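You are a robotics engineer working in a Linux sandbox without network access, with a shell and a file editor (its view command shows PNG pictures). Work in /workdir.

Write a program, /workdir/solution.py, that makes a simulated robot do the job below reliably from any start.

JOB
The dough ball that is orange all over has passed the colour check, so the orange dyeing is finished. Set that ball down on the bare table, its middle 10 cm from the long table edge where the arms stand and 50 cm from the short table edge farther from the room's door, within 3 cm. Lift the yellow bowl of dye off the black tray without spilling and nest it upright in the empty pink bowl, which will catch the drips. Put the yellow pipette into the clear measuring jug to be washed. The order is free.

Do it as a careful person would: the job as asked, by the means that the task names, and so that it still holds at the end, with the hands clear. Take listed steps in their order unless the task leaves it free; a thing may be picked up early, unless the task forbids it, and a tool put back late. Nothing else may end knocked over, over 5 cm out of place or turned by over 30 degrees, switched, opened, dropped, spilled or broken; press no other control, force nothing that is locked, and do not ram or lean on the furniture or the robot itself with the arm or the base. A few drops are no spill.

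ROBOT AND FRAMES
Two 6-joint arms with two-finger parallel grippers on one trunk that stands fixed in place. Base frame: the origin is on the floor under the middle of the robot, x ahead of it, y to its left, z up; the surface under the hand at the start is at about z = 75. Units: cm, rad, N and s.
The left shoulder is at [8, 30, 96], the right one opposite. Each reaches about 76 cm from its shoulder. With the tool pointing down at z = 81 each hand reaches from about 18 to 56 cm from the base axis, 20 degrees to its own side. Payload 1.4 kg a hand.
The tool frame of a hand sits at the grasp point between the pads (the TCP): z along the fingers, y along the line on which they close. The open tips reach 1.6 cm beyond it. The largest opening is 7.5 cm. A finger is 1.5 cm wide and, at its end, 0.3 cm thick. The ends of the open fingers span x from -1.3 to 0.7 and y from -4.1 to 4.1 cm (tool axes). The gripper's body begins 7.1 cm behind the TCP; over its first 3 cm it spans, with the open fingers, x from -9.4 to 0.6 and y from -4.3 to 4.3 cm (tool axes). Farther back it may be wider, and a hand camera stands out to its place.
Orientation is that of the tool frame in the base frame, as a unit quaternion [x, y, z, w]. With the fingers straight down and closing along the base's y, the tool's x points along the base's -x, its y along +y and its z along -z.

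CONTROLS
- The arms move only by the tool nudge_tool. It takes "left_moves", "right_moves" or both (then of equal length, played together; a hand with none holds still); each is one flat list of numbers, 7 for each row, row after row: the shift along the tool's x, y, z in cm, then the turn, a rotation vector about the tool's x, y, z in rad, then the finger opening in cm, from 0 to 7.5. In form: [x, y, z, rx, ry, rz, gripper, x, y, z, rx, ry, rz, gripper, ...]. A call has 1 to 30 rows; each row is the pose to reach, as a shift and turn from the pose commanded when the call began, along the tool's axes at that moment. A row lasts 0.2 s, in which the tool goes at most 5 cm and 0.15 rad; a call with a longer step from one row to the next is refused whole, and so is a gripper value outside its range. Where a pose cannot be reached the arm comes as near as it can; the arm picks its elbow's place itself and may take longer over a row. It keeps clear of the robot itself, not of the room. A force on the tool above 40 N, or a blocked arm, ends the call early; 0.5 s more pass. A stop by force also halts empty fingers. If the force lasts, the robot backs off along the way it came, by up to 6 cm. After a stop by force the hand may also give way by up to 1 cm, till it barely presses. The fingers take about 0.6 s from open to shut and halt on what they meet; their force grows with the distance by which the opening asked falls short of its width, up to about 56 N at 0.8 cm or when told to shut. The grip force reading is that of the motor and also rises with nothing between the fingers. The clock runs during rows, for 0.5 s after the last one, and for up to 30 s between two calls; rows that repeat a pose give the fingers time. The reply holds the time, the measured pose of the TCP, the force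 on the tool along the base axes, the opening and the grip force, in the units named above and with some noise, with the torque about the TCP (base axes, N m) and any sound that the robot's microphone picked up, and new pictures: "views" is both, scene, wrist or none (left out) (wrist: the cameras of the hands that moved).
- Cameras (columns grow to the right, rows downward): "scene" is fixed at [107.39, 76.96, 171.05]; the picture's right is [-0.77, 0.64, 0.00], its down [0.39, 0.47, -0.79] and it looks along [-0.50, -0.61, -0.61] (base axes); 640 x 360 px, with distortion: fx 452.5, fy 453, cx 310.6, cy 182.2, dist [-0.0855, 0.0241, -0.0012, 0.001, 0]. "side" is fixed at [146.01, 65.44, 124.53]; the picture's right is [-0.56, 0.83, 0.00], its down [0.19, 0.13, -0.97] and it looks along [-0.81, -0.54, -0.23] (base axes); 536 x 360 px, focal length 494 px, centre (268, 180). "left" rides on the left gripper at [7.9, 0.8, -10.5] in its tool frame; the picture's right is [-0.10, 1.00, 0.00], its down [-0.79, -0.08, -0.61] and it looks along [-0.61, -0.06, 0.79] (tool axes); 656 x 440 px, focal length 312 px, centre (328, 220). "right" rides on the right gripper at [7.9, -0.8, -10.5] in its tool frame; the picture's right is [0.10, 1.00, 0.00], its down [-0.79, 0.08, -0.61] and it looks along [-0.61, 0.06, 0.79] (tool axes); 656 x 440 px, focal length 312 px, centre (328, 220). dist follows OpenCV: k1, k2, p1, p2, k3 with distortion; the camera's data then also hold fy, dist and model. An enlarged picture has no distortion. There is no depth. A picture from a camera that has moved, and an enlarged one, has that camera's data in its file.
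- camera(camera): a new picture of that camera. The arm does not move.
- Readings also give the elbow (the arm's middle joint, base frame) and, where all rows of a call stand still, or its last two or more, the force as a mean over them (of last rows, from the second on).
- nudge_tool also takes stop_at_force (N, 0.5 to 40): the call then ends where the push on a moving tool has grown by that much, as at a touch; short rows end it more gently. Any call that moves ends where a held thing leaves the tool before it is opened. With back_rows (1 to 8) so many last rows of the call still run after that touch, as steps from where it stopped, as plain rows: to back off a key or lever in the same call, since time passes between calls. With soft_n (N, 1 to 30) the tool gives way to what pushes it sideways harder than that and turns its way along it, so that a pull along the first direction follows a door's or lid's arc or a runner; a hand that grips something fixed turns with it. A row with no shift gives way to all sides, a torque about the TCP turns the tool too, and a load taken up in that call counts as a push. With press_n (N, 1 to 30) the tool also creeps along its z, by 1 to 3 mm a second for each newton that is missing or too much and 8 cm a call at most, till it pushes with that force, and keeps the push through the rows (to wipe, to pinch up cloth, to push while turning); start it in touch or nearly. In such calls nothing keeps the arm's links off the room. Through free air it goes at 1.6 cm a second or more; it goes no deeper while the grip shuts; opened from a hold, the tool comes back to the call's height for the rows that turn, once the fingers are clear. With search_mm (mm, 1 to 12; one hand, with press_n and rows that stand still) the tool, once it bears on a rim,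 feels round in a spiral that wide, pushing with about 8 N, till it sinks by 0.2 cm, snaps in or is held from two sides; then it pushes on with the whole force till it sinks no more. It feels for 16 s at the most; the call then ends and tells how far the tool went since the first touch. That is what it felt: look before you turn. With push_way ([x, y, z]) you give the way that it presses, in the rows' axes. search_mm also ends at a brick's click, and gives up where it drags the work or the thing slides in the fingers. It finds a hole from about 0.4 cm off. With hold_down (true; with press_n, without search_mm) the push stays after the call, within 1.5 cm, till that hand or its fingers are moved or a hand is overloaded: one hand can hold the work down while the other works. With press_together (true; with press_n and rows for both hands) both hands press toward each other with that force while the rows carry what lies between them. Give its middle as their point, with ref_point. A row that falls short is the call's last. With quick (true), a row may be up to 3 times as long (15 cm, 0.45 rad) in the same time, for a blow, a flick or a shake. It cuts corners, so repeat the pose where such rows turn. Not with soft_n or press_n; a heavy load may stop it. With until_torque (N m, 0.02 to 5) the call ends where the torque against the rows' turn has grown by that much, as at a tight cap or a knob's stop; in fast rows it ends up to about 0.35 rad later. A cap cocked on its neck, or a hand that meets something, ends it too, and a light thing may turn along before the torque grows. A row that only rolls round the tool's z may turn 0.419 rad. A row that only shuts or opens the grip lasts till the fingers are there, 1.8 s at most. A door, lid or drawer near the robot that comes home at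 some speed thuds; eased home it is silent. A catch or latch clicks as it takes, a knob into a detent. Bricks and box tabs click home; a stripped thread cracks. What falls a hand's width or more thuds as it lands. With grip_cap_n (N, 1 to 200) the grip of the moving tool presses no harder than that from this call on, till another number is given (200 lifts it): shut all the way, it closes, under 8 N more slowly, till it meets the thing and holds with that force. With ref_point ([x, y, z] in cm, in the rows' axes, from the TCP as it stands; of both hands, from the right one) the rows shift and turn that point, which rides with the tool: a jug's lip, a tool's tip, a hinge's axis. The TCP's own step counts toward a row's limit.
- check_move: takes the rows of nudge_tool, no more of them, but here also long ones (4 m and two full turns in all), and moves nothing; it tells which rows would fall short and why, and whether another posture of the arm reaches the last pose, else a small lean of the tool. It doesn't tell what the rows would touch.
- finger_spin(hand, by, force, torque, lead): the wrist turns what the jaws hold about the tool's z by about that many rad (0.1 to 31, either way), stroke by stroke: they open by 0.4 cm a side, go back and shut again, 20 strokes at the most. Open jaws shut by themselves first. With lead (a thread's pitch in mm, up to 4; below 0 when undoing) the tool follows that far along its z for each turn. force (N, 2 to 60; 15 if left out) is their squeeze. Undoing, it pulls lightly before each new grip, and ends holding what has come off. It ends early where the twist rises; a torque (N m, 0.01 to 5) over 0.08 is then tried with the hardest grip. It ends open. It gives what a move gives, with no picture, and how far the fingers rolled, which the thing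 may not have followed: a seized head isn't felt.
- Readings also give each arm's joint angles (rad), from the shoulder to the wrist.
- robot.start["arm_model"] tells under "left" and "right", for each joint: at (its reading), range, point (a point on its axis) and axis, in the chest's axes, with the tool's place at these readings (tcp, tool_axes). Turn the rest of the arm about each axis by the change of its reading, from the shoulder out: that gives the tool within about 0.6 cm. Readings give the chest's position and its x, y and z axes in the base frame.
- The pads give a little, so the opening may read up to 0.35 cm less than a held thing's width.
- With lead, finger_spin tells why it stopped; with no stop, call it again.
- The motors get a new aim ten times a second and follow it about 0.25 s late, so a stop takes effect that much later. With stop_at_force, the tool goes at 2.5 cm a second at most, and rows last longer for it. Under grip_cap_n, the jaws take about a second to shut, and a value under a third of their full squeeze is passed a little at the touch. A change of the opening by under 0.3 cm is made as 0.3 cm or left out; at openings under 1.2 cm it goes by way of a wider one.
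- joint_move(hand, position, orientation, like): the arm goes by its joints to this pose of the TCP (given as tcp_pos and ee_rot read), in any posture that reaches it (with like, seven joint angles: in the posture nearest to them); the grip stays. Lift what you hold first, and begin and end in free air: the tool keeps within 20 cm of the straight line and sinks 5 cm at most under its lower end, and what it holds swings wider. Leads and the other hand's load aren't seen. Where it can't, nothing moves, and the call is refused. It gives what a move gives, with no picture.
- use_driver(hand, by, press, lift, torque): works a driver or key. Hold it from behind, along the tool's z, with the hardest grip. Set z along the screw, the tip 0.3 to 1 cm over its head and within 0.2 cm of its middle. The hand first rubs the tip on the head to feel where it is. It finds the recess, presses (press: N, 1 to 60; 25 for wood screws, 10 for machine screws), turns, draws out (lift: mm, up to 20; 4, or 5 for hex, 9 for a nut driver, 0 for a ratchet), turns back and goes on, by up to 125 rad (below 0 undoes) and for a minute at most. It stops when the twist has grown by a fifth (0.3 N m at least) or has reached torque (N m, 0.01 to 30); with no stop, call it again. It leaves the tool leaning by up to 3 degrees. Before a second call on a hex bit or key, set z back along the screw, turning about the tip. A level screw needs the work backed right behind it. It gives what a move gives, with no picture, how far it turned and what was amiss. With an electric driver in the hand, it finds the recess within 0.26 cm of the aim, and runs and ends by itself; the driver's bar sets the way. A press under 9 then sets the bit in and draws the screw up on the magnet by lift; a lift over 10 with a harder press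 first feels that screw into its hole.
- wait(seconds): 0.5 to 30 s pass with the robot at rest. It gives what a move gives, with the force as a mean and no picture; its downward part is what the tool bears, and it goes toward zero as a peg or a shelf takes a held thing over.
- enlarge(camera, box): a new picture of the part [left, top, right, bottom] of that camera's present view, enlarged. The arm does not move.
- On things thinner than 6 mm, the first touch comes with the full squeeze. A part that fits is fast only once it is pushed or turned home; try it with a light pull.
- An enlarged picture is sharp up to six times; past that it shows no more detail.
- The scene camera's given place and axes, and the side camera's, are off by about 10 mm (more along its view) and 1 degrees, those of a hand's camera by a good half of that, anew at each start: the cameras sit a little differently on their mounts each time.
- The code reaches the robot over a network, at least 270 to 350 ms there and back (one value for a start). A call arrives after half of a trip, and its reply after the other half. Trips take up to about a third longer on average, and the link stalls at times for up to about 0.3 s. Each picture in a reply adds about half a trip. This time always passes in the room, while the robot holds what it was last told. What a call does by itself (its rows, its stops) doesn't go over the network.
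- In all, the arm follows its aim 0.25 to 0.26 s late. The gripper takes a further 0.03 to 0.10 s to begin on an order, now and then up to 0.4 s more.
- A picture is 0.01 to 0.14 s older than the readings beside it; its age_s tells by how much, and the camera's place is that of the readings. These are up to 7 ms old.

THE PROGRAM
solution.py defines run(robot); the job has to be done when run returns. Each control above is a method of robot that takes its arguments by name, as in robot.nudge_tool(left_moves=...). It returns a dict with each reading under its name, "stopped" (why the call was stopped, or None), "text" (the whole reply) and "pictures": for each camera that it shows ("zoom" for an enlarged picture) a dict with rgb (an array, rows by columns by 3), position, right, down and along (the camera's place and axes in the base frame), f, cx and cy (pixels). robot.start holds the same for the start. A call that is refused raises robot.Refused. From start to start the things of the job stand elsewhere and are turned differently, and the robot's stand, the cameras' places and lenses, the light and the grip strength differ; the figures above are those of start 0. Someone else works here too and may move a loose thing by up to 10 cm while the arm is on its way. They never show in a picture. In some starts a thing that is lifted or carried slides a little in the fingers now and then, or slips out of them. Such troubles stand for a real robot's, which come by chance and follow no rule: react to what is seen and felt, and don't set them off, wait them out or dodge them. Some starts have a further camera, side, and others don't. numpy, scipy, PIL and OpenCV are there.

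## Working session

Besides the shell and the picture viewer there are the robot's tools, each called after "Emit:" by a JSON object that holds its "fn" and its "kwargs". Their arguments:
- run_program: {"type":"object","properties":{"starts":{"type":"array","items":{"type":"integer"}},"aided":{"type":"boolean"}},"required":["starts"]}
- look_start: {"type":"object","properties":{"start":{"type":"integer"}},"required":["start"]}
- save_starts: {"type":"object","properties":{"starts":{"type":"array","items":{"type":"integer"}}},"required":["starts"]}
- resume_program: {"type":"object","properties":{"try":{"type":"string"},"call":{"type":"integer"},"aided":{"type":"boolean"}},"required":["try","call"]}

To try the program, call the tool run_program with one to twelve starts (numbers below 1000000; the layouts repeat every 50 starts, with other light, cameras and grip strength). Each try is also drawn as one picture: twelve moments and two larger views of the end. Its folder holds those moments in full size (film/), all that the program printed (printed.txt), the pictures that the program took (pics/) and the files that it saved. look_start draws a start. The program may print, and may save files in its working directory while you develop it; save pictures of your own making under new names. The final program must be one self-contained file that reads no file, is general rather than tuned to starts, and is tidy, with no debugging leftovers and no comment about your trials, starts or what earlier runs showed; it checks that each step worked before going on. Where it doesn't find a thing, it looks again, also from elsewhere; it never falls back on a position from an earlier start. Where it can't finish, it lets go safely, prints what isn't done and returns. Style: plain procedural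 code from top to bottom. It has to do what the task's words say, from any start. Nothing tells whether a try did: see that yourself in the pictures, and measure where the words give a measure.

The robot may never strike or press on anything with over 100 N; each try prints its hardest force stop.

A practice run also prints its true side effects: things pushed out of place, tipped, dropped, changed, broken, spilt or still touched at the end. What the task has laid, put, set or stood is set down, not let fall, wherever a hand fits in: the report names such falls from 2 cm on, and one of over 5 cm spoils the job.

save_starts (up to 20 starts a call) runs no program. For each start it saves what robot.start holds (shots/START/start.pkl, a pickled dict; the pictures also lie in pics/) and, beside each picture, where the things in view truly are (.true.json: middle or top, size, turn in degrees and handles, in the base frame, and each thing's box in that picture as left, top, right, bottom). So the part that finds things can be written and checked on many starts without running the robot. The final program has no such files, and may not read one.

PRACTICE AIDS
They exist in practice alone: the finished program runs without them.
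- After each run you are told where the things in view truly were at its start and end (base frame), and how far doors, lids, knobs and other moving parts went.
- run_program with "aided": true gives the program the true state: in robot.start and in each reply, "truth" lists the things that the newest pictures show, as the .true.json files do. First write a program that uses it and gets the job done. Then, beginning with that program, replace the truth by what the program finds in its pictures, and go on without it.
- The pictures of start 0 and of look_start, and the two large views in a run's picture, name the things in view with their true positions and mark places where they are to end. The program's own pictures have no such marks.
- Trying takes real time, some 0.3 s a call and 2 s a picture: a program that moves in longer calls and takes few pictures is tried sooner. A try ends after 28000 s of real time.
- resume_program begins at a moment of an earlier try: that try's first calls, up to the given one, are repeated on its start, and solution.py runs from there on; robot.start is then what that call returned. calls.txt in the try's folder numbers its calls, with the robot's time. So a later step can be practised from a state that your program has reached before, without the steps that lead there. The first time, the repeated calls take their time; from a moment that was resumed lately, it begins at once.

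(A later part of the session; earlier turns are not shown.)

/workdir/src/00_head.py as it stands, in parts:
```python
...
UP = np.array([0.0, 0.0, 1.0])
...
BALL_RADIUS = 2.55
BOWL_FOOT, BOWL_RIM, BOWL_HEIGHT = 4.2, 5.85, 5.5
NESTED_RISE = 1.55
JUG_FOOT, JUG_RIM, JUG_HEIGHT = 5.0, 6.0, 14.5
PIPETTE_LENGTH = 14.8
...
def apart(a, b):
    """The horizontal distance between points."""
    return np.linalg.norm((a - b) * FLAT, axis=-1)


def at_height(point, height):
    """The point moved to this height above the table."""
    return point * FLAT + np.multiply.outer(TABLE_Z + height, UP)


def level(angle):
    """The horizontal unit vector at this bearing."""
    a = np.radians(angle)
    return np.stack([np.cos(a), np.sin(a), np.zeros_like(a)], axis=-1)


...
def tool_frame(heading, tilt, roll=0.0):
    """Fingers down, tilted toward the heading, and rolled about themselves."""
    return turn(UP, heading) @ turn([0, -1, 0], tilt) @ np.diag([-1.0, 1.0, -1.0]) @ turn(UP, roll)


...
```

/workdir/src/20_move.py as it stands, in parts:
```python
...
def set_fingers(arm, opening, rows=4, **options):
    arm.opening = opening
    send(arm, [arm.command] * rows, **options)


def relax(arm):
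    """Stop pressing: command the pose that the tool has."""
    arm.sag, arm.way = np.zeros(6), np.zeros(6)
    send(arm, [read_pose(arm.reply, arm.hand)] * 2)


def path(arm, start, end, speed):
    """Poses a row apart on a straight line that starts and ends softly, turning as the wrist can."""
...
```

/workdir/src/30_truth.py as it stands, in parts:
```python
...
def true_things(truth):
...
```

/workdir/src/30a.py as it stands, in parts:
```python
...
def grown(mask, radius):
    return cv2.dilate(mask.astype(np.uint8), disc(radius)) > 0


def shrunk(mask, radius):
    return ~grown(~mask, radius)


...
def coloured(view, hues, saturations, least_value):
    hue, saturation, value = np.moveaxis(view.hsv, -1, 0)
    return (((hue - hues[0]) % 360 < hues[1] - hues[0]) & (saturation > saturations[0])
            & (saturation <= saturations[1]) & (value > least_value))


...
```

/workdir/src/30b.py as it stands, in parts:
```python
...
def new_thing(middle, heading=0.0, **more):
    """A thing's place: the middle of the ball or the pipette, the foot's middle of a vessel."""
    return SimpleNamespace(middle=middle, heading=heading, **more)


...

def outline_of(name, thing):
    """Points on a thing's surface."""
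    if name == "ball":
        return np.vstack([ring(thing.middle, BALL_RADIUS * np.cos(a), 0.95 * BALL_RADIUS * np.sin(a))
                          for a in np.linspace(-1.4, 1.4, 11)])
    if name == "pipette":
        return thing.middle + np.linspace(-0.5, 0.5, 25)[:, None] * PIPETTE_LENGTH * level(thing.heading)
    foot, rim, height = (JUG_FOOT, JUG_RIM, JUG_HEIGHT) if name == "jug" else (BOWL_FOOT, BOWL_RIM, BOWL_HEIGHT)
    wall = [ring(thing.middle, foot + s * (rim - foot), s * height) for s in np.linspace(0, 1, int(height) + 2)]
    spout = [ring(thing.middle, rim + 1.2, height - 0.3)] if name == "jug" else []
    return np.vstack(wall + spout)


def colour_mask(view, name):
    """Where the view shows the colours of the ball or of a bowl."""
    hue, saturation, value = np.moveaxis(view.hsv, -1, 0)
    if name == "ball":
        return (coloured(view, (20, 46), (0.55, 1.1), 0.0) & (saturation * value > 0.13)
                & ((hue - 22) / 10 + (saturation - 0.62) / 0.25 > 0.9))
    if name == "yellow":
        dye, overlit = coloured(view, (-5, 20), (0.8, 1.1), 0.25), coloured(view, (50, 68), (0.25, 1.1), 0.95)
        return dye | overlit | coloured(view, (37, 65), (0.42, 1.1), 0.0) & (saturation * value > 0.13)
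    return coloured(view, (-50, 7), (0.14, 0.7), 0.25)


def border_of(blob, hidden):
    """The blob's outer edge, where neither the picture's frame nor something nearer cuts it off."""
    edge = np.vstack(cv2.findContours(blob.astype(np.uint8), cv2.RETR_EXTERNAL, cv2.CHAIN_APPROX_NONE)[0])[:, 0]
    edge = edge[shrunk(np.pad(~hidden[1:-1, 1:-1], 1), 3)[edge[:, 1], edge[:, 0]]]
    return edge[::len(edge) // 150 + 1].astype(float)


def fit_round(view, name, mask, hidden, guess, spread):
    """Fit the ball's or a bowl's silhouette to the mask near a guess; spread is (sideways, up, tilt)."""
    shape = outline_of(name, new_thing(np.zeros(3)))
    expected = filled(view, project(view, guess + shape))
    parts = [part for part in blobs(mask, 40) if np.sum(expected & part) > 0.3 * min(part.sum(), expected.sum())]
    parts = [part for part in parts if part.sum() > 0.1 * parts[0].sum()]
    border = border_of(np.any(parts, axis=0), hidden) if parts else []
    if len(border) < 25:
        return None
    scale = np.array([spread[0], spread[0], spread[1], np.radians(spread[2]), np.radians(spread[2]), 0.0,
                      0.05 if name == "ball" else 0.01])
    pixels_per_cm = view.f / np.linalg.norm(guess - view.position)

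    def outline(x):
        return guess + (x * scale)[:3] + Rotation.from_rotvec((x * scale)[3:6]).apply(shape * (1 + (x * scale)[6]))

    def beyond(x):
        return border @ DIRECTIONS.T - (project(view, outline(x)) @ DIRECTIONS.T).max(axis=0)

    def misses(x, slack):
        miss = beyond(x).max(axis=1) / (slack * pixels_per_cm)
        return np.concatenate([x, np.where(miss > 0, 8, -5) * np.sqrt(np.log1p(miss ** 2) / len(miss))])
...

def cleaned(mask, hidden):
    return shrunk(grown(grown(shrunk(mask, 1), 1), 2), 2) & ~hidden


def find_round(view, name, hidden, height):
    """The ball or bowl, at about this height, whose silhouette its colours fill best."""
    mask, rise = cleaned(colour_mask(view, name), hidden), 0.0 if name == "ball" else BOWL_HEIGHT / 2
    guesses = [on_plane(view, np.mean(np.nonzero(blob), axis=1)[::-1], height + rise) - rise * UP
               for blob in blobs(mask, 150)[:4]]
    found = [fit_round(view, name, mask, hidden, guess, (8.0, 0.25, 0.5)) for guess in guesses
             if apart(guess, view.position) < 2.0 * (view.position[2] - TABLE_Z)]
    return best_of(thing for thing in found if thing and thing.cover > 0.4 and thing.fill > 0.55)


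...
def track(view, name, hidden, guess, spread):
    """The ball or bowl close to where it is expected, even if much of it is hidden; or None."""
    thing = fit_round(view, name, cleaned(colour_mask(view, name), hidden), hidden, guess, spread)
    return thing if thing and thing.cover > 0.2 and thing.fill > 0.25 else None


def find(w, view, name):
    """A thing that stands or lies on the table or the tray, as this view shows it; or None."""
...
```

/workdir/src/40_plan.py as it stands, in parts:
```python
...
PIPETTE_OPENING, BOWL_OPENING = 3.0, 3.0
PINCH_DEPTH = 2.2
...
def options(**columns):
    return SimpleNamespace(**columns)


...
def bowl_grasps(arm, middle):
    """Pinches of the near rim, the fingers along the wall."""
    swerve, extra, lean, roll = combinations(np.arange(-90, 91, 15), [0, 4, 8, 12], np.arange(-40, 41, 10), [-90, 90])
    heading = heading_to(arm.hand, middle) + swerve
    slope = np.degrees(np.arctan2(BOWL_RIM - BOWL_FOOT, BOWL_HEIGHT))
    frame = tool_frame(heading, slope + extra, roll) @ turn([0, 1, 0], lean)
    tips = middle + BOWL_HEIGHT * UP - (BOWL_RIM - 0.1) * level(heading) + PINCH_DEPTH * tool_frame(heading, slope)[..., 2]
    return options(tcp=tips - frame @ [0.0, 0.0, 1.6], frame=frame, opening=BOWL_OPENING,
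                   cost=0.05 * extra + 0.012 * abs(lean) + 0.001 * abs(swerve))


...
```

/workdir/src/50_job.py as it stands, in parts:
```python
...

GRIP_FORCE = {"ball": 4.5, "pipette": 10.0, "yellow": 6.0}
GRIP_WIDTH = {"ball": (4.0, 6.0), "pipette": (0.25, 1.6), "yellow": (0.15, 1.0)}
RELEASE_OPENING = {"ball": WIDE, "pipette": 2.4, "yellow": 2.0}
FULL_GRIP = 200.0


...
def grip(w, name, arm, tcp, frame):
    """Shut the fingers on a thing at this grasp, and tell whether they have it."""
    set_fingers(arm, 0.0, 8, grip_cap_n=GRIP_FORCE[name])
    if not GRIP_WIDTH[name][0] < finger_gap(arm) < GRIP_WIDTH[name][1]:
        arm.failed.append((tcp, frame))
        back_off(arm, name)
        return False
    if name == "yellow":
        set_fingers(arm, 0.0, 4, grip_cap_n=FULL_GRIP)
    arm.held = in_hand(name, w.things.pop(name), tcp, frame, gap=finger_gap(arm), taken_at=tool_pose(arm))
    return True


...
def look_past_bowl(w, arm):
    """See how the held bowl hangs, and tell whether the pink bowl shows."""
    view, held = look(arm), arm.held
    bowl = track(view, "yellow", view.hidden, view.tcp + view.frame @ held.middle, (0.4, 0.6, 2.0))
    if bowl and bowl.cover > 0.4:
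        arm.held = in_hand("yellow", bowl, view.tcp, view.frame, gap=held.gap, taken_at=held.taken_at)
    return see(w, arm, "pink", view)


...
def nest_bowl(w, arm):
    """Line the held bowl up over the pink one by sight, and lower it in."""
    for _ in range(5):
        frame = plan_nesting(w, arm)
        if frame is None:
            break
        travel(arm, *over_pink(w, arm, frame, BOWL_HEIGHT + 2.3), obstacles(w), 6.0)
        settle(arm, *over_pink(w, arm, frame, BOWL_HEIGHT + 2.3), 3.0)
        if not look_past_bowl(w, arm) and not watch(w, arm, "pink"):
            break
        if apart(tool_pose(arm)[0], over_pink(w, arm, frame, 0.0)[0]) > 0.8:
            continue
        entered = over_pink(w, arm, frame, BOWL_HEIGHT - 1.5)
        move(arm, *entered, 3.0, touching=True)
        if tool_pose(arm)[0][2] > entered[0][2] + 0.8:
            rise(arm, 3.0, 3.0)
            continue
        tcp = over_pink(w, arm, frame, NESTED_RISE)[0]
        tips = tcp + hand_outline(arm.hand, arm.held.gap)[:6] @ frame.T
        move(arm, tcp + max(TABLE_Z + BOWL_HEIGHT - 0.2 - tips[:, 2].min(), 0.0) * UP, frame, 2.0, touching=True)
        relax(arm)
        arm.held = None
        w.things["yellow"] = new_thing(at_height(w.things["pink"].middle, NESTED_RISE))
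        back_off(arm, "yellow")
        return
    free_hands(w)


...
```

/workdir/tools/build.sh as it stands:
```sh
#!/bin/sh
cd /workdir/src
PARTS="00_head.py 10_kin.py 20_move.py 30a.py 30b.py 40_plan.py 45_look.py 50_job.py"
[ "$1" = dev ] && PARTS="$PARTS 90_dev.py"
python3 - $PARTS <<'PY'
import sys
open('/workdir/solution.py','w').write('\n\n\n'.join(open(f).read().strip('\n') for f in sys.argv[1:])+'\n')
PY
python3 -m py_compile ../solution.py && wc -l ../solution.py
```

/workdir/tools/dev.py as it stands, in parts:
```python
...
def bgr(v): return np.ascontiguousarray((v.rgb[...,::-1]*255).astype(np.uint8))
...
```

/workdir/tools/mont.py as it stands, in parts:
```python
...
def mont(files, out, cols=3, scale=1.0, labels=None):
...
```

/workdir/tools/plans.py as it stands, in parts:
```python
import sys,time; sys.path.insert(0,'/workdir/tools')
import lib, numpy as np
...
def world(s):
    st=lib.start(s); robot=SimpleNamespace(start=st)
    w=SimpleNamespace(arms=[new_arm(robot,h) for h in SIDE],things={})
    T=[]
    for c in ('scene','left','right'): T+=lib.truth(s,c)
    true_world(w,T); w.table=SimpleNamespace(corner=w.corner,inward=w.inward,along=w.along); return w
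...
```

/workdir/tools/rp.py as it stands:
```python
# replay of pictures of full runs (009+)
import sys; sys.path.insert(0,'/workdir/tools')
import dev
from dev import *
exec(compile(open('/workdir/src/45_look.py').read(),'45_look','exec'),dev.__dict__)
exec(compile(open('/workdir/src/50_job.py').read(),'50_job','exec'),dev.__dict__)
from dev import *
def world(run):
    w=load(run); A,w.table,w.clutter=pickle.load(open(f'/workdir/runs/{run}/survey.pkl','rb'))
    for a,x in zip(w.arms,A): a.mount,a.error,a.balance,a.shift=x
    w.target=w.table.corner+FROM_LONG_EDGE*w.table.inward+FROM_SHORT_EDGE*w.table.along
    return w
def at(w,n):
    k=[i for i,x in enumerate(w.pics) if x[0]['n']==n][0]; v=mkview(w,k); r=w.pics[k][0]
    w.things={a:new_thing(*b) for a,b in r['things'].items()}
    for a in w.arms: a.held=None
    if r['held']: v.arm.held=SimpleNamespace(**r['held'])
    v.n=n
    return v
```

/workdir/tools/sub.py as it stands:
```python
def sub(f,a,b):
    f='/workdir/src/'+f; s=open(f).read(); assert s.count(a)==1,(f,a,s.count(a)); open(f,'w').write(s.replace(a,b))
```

```bash
cd /workdir; python3 - <<'E'
import sys; sys.path.insert(0,'/workdir/tools')
from sub import sub
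sub('00_head.py','''BOWL_FOOT, BOWL_RIM, BOWL_HEIGHT = 4.2, 5.85, 5.5
''','''BOWL_FOOT, BOWL_RIM, BOWL_HEIGHT = 4.2, 5.85, 5.5
PINK_FOOT, PINK_RIM = 4.1, 5.72
''')
sub('30b.py','''    foot, rim, height = (JUG_FOOT, JUG_RIM, JUG_HEIGHT) if name == "jug" else (BOWL_FOOT, BOWL_RIM, BOWL_HEIGHT)
''','''    foot, rim, height = {"jug": (JUG_FOOT, JUG_RIM, JUG_HEIGHT), "yellow": (BOWL_FOOT, BOWL_RIM, BOWL_HEIGHT),
                         "pink": (PINK_FOOT, PINK_RIM, BOWL_HEIGHT)}[name]
''')
sub('30b.py','''def fit_round(view, name, mask, hidden, guess, spread):
    """Fit the ball's or a bowl's silhouette to the mask near a guess; spread is (sideways, up, tilt)."""
    shape = outline_of(name, new_thing(np.zeros(3)))
''','''def cleaned(mask, hidden, thinnest):
    """The mask without its hidden parts, its small holes and streaks thinner than about this many pixels."""
    radius = max(round(thinnest / 2), 1)
    return shrunk(grown(grown(shrunk(mask, radius), radius), 2), 2) & ~hidden


def fit_round(view, name, hidden, guess, spread):
    """Fit the ball's or a bowl's silhouette to its colours near a guess; spread is (sideways, up, tilt)."""
    pixels_per_cm = view.f / np.linalg.norm(guess - view.position)
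    mask = cleaned(colour_mask(view, name), hidden, 0.3 * pixels_per_cm if name == "yellow" else 2)
    shape = outline_of(name, new_thing(np.zeros(3)))
''')
sub('30b.py','''    pixels_per_cm = view.f / np.linalg.norm(guess - view.position)

    def outline''','''
    def outline''')
sub('30b.py','''def cleaned(mask, hidden):
    return shrunk(grown(grown(shrunk(mask, 1), 1), 2), 2) & ~hidden


''','')
sub('30b.py','cleaned(colour_mask(view, name), hidden), 0.0 if','cleaned(colour_mask(view, name), hidden, 2), 0.0 if')
sub('30b.py','fit_round(view, name, mask, hidden, guess, (8.0','fit_round(view, name, hidden, guess, (8.0')
sub('30b.py','fit_round(view, name, cleaned(colour_mask(view, name), hidden), hidden, guess, spread)','fit_round(view, name, hidden, guess, spread)')
sub('40_plan.py','''    """Pinches of the near rim, the fingers along the wall."""''','''    """Pinches of the near rim, the fingers along the wall and the middle of their pads square on it."""''')
sub('40_plan.py','''    tips = middle + BOWL_HEIGHT * UP - (BOWL_RIM - 0.1) * level(heading) + PINCH_DEPTH * tool_frame(heading, slope)[..., 2]
    return options(tcp=tips - frame @ [0.0, 0.0, 1.6], frame''','''    rim = middle + BOWL_HEIGHT * UP - (BOWL_RIM - 0.1) * level(heading)
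    pads = rim + PINCH_DEPTH / 2 * tool_frame(heading, slope)[..., 2]
    return options(tcp=pads - frame @ [-0.3, 0.0, 1.6 - PINCH_DEPTH / 2], frame''')
sub('50_job.py','''GRIP_FORCE = {"ball": 4.5, "pipette": 10.0, "yellow": 6.0}''','''GRIP_FORCE = {"ball": 4.5, "pipette": 10.0, "yellow": 200.0}''')
sub('50_job.py','''"pipette": 2.4, "yellow": 2.0}
FULL_GRIP = 200.0
''','''"pipette": 2.4, "yellow": BOWL_OPENING}
EASING_SHUT = (2.6, 2.2, 1.8, 1.4, 1.0)
''')
sub('50_job.py','''    """Shut the fingers on a thing at this grasp, and tell whether they have it."""
''','''    """Shut the fingers on a thing at this grasp, on the full bowl in small steps, and tell whether they have it."""
    for opening in EASING_SHUT if name == "yellow" else ():
        set_fingers(arm, opening, 1, grip_cap_n=4.0)
''')
sub('50_job.py','''    if name == "yellow":
        set_fingers(arm, 0.0, 4, grip_cap_n=FULL_GRIP)
''','')
sub('50_job.py','bowl.cover > 0.4','bowl.cover > 0.25')
sub('50_job.py','''    """Line the held bowl up over the pink one by sight, and lower it in."""''','''    """Line the held bowl up over the pink one by sight, and lower it in till the fingertips are at the pink rim."""''')
sub('50_job.py','''BOWL_HEIGHT - 0.2 - tips[:, 2].min(), 0.0) * UP, frame, 2.0, touching=True)
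        relax(arm)
        arm.held = None
''','''BOWL_HEIGHT + 0.4 - tips[:, 2].min(), 0.0) * UP, frame, 2.0, touching=True)
        arm.held, arm.sag = None, np.zeros(6)
''')
E
cat > /tmp/t6.py <<'E'
import sys; sys.path.insert(0,'/workdir/tools')
from rp import *
for run in sorted(os.path.basename(x) for x in glob.glob('/workdir/runs/012_*')):
    w=world(run); o=[]
    for r,c,p,f in w.pics:
        if 'handle_bowl>close_in' in r['chain'] or 'handle_bowl>look_for' in r['chain']:
            v=at(w,r['n']); T=true_things(r['truth'])
            for n in ('yellow',) if 'close_in' in r['chain'] else ('yellow','pink'):
                t=find(w,v,n)
                if n in T: o.append('%s%.1f/%.2f'%(n[0],apart(t.middle,T[n].middle),t.cover) if t else n[0]+'-')
        if 'bowl_done' in r['chain'] and len(o)<9:
            v=at(w,r['n']); y=w.things['yellow']
            u=track(v,'yellow',v.hidden,at_height(y.middle,NESTED_RISE),(2,.5,5)); l=u and track(v,'pink',v.hidden|grown(u.silhouette,2),at_height(u.middle,0),(2,.2,.5))
            o.append('| up c%.2f f%.2f t%.0f low %s'%(u.cover,u.fill,np.degrees(np.arccos(u.axis[2])),'c%.2f f%.2f d%.1f'%(l.cover,l.fill,apart(l.middle,u.middle)) if l else None)); break
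    print(run[9:],*o,flush=True)
E
python3 /tmp/t6.py; tools/build.sh dev; python3 tools/plans.py 0 1 2 5 6 11 14 25 | sed 's/.*| bowl/bowl/'
```

```text
13 y1.4/0.39 p0.2/1.00 y0.3/0.94 p- y0.5/0.94 y0.5/0.83 | up c0.78 f0.86 t2 low c0.39 f0.78 d0.6
14 y1.0/0.72 p0.2/1.00 y0.2/1.00 p- y0.3/1.00 y0.3/1.00 | up c0.72 f0.89 t1 low c0.28 f0.79 d0.3
15 y0.7/0.28 p0.1/1.00 y0.6/0.89 p- y0.3/0.78 y0.9/0.67 | up c0.72 f0.86 t2 low c0.39 f0.88 d0.4
16 y0.9/0.28 p0.2/1.00 y0.2/0.94 p- y0.7/0.89 y0.4/0.78 | up c0.78 f0.91 t1 low c0.33 f0.78 d0.3
18 y0.7/0.44 p0.1/1.00 y0.8/1.00 p0.3/0.44 y0.3/0.67 y0.3/0.50 | up c0.67 f0.90 t3 low c0.28 f0.69 d0.2
19 y0.9/0.39 p0.2/1.00 y0.3/1.00 p- y0.3/1.00 y0.3/1.00 | up c0.83 f0.95 t3 low c0.33 f0.81 d0.4
2 y0.5/0.56 p0.1/1.00 y0.3/1.00 p- y0.4/1.00 y0.4/0.94 | up c0.78 f0.88 t1 low c0.33 f0.82 d0.2
22 y1.0/0.22 p0.1/1.00 y0.5/0.94 p0.3/0.22 y0.1/0.56 y0.3/0.44 | up c0.72 f0.88 t2 low c0.33 f0.82 d0.4
25 y- p0.2/1.00 y0.5/0.89 p0.3/0.22 y0.2/0.78 y0.3/0.67 | up c0.72 f0.92 t1 low c0.39 f0.81 d0.3
26 y- p0.1/1.00 y0.5/0.89 p- y0.3/0.72 y0.2/0.89 | up c0.78 f0.93 t2 low c0.33 f0.78 d0.4
34 y- p0.1/1.00 y0.4/1.00 p- y0.1/0.67 y0.2/0.50 | up c0.72 f0.89 t1 low c0.28 f0.86 d0.2
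7 y0.4/0.39 p0.3/0.83 y0.1/0.89 p- y0.1/0.61 y0.2/0.39 | up c0.78 f0.91 t2 low c0.39 f0.80 d0.3
1504 ../solution.py
bowl t19 turn15 s1.7 (0.1s)
bowl t26 turn0 s1.7 (0.1s)
bowl t17 turn0 s2.0 (0.1s)
bowl t23 turn15 s1.6 (0.1s)
bowl t44 turn0 s1.3 (0.0s)
bowl t17 turn15 s2.0 (0.1s)
bowl t17 turn30 s1.9 (0.1s)
bowl t43 turn0 s1.5 (0.0s)
```

```bash
cd /workdir; cat > /tmp/t7.py <<'E'
import sys; sys.path.insert(0,'/workdir/tools')
from rp import *
ims=[]
for run,n in (('012_start15',86),('009_start0',106),('012_start16',None)):
    w=world(run); n=n or [r['n'] for r,c,p,f in w.pics if 'handle_bowl>close_in' in r['chain']][0]
    v=at(w,n); t=find(w,v,'yellow'); ppc=v.f/np.linalg.norm(t.middle-v.position); print(ppc)
    im=bgr(v); m=cleaned(colour_mask(v,'yellow'),v.hidden,0.3*ppc)
    cv2.drawContours(im,cv2.findContours(m.astype(np.uint8),cv2.RETR_LIST,cv2.CHAIN_APPROX_NONE)[0],-1,(255,0,0),1)
    cv2.drawContours(im,cv2.findContours(t.silhouette.astype(np.uint8),cv2.RETR_LIST,cv2.CHAIN_APPROX_NONE)[0],-1,(0,255,0),1)
    ch=v.hsv[...,1]*v.hsv[...,2]*colour_mask(v,'yellow')
    ims+=[im[:240,100:420],cv2.applyColorMap((ch*255).clip(0,255).astype(np.uint8),cv2.COLORMAP_JET)[:240,100:420]]
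mont(ims,'/tmp/a.png',2,1.6)
E
python3 /tmp/t7.py
```

```text
14.129734237366222
14.364803403710468
11.930536101135253
```

View /tmp/a.png

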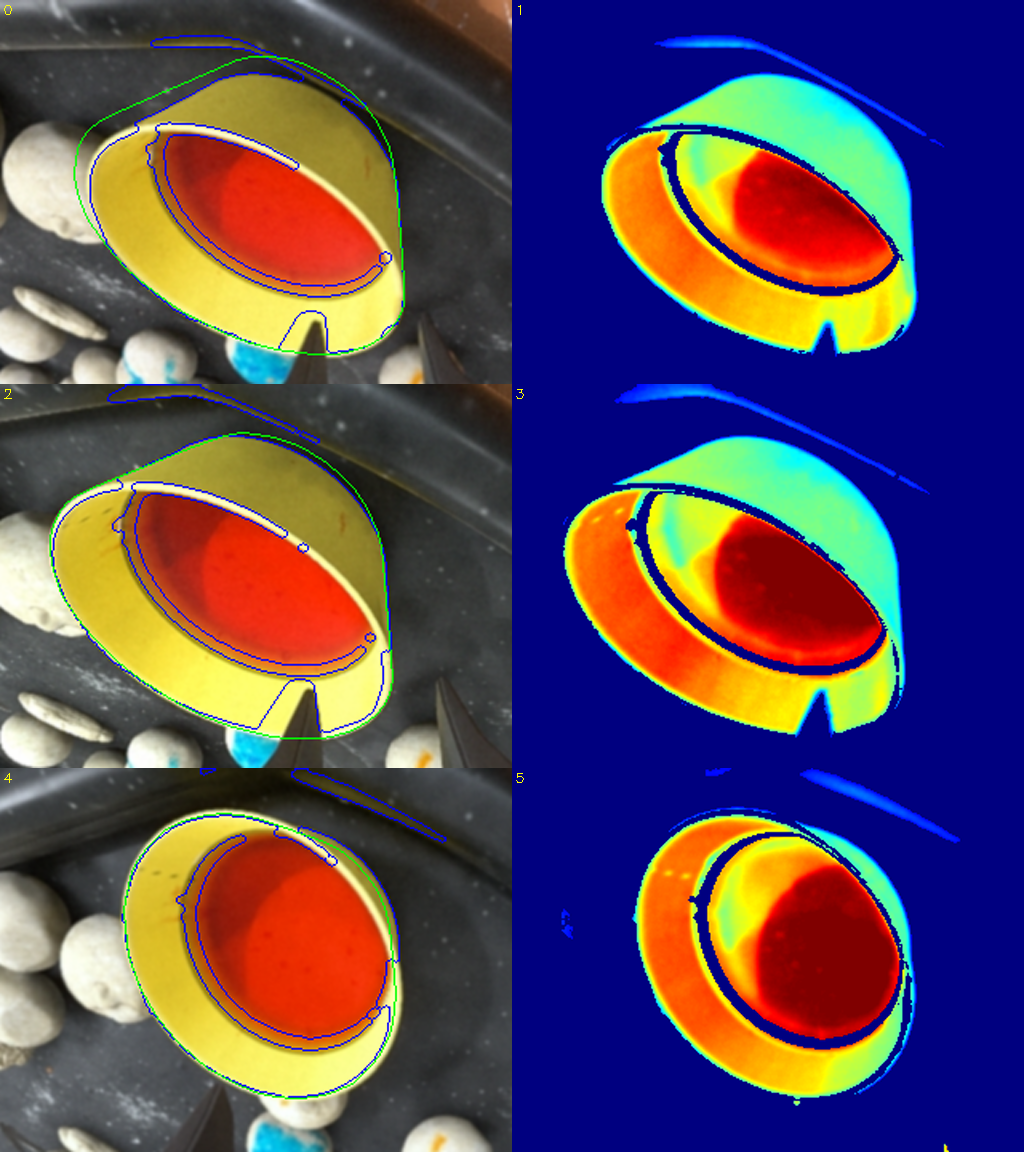

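```bash
cd /workdir; python3 - <<'E'
import sys; sys.path.insert(0,'/workdir/tools')
from sub import sub
sub('30b.py','''def cleaned(mask, hidden, thinnest):
    """The mask without its hidden parts, its small holes and streaks thinner than about this many pixels."""
    radius = max(round(thinnest / 2), 1)
    return shrunk(grown(grown(shrunk(mask, radius), radius), 2), 2) & ~hidden


def fit_round(view, name, hidden, guess, spread):
    """Fit the ball's or a bowl's silhouette to its colours near a guess; spread is (sideways, up, tilt)."""
    pixels_per_cm = view.f / np.linalg.norm(guess - view.position)
    mask = cleaned(colour_mask(view, name), hidden, 0.3 * pixels_per_cm if name == "yellow" else 2)
''','''def cleaned(mask, hidden):
    return shrunk(grown(grown(shrunk(mask, 1), 1), 2), 2) & ~hidden


def fit_round(view, name, mask, hidden, guess, spread):
    """Fit the ball's or a bowl's silhouette to the mask near a guess; spread is (sideways, up, tilt)."""
    pixels_per_cm = view.f / np.linalg.norm(guess - view.position)
''')
sub('30b.py','cleaned(colour_mask(view, name), hidden, 2), 0.0 if','cleaned(colour_mask(view, name), hidden), 0.0 if')
sub('30b.py','fit_round(view, name, hidden, guess, (8.0','fit_round(view, name, mask, hidden, guess, (8.0')
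sub('30b.py','thing = fit_round(view, name, hidden, guess, spread)','thing = fit_round(view, name, cleaned(colour_mask(view, name), hidden), hidden, guess, spread)')
s=open('/workdir/src/30b.py').read(); a=s.index('def colour_mask'); b=s.index('def border_of')
s=s[:a]+'''def colour_mask(view, name):
    """Where the view shows the colours of the ball or of a bowl, but not their dim reflections."""
    hue, saturation, value = np.moveaxis(view.hsv, -1, 0)
    chroma = saturation * value
    if name == "ball":
        return coloured(view, (20, 46), (0.55, 1.1), 0.0) & (chroma > 0.13) & ((hue - 22) / 10 + (saturation - 0.62) / 0.25 > 0.9)
    if name == "yellow":
        wall = coloured(view, (37, 65), (0.42, 1.1), 0.0) & (chroma > 0.13)
        wall &= chroma > 0.33 * np.percentile(np.append(chroma[wall], 0.0), 90)
        dye, overlit = coloured(view, (-5, 20), (0.8, 1.1), 0.25), coloured(view, (50, 68), (0.25, 1.1), 0.95)
        return wall | dye | overlit
    return coloured(view, (-50, 7), (0.14, 0.7), 0.25)


'''+s[b:]
open('/workdir/src/30b.py','w').write(s)
E
sed -i "s/012_\*/01[12]_*/" /tmp/t6.py; python3 /tmp/t6.py; tools/build.sh dev
```

```text
1 y1.0/0.39 p0.2/1.00 y0.2/1.00 p- y0.3/0.89 y0.3/0.83 | up c0.72 f0.87 t1 low c0.39 f0.87 d0.2
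10 y- p0.4/1.00 y0.4/0.94 p- y0.4/0.78 y0.4/0.78 | up c0.78 f0.90 t1 low c0.33 f0.83 d0.3
12 y0.8/0.22 p0.3/1.00 y0.3/0.94 p- y0.2/0.94 y0.2/0.78 | up c0.72 f0.89 t1 low c0.28 f0.89 d0.1
13 y1.0/0.39 p0.0/1.00 y0.2/0.94 p- y0.4/0.83 y0.3/0.83 | up c0.78 f0.90 t2 low c0.39 f0.80 d0.4
3 y0.5/0.39 p0.1/1.00 y0.2/0.94 p- y0.1/0.78 y0.2/0.72 | up c0.72 f0.87 t1 low c0.33 f0.87 d0.2
4 y- p0.3/1.00 y0.3/1.00 p- y0.3/0.89 y0.4/0.89 | up c0.72 f0.85 t2 low c0.33 f0.81 d0.4
7 y0.3/0.33 p0.1/0.67 y0.2/0.89 p- y0.1/0.44 y0.1/0.39 | up c0.78 f0.90 t1 low c0.33 f0.80 d0.4
8 y0.9/0.39 p0.2/1.00 y0.4/1.00 p- y0.3/0.78 y0.4/0.67 | up c0.72 f0.90 t1 low c0.28 f0.83 d0.2
13 y1.3/0.39 p0.2/1.00 y0.2/1.00 p- y0.6/0.94 y0.6/0.89 | up c0.72 f0.85 t0 low c0.39 f0.76 d0.3
14 y0.9/0.67 p0.2/1.00 y0.2/1.00 p- y0.2/1.00 y0.3/0.94 | up c0.72 f0.89 t1 low c0.28 f0.79 d0.3
15 y0.9/0.33 p0.1/1.00 y0.3/0.89 p- y0.3/0.83 y0.4/0.72 | up c0.72 f0.86 t1 low c0.39 f0.88 d0.3
16 y0.9/0.28 p0.2/1.00 y0.3/1.00 p- y0.4/0.83 y0.4/0.89 | up c0.72 f0.90 t0 low c0.28 f0.79 d0.3
18 y0.6/0.50 p0.1/1.00 y0.5/0.89 p0.3/0.44 y0.3/0.72 y0.3/0.56 | up c0.67 f0.90 t1 low c0.22 f0.72 d0.1
19 y0.8/0.39 p0.2/1.00 y0.2/1.00 p- y0.2/1.00 y0.3/1.00 | up c0.83 f0.94 t2 low c0.33 f0.81 d0.3
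2 y0.4/0.56 p0.1/1.00 y0.2/1.00 p- y0.4/1.00 y0.3/0.89 | up c0.78 f0.87 t1 low c0.33 f0.81 d0.2
22 y0.9/0.22 p0.1/1.00 y0.3/0.94 p0.3/0.22 y0.1/0.61 y0.3/0.44 | up c0.72 f0.88 t2 low c0.33 f0.81 d0.4
25 y- p0.2/1.00 y0.3/1.00 p0.3/0.22 y0.2/0.72 y0.3/0.72 | up c0.72 f0.92 t1 low c0.39 f0.79 d0.2
26 y- p0.1/1.00 y0.3/0.94 p- y0.2/0.94 y0.2/0.89 | up c0.78 f0.93 t1 low c0.33 f0.76 d0.3
34 y- p0.1/1.00 y0.2/0.94 p- y0.2/0.78 y0.3/0.67 | up c0.72 f0.89 t1 low c0.28 f0.87 d0.1
7 y0.3/0.44 p0.3/0.83 y0.2/1.00 p- y0.1/0.61 y0.2/0.44 | up c0.78 f0.91 t2 low c0.39 f0.80 d0.3
1503 ../solution.py
```

```bash
cd /workdir; ls; ls src tools; wc -l src/*; cat tools/build.sh
```

```text
__pycache__
old
out
pics
runs
shots
solution.py
src
start0
tools
src:
00_head.py
10_kin.py
20_move.py
30_truth.py
30a.py
30b.py
40_plan.py
45_look.py
50_job.py
90_dev.py

tools:
ba.py
bowl.py
build.sh
build_aided.sh
dev.py
fric.py
kin.py
lib.py
mont.py
moves.py
pic.py
plans.py
rp.py
sub.py
summ.py
t_cal.py
t_col.py
t_err.py
t_find.py
t_match.py
t_model.py
t_reg.py
t_round.py
truepose.py
   91 src/00_head.py
  111 src/10_kin.py
  173 src/20_move.py
   39 src/30_truth.py
  223 src/30a.py
  237 src/30b.py
  187 src/40_plan.py
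  102 src/45_look.py
  310 src/50_job.py
   65 src/90_dev.py
 1538 total
#!/bin/sh
cd /workdir/src
PARTS="00_head.py 10_kin.py 20_move.py 30a.py 30b.py 40_plan.py 45_look.py 50_job.py"
[ "$1" = dev ] && PARTS="$PARTS 90_dev.py"
python3 - $PARTS <<'PY'
import sys
open('/workdir/solution.py','w').write('\n\n\n'.join(open(f).read().strip('\n') for f in sys.argv[1:])+'\n')
PY
python3 -m py_compile ../solution.py && wc -l ../solution.py
```

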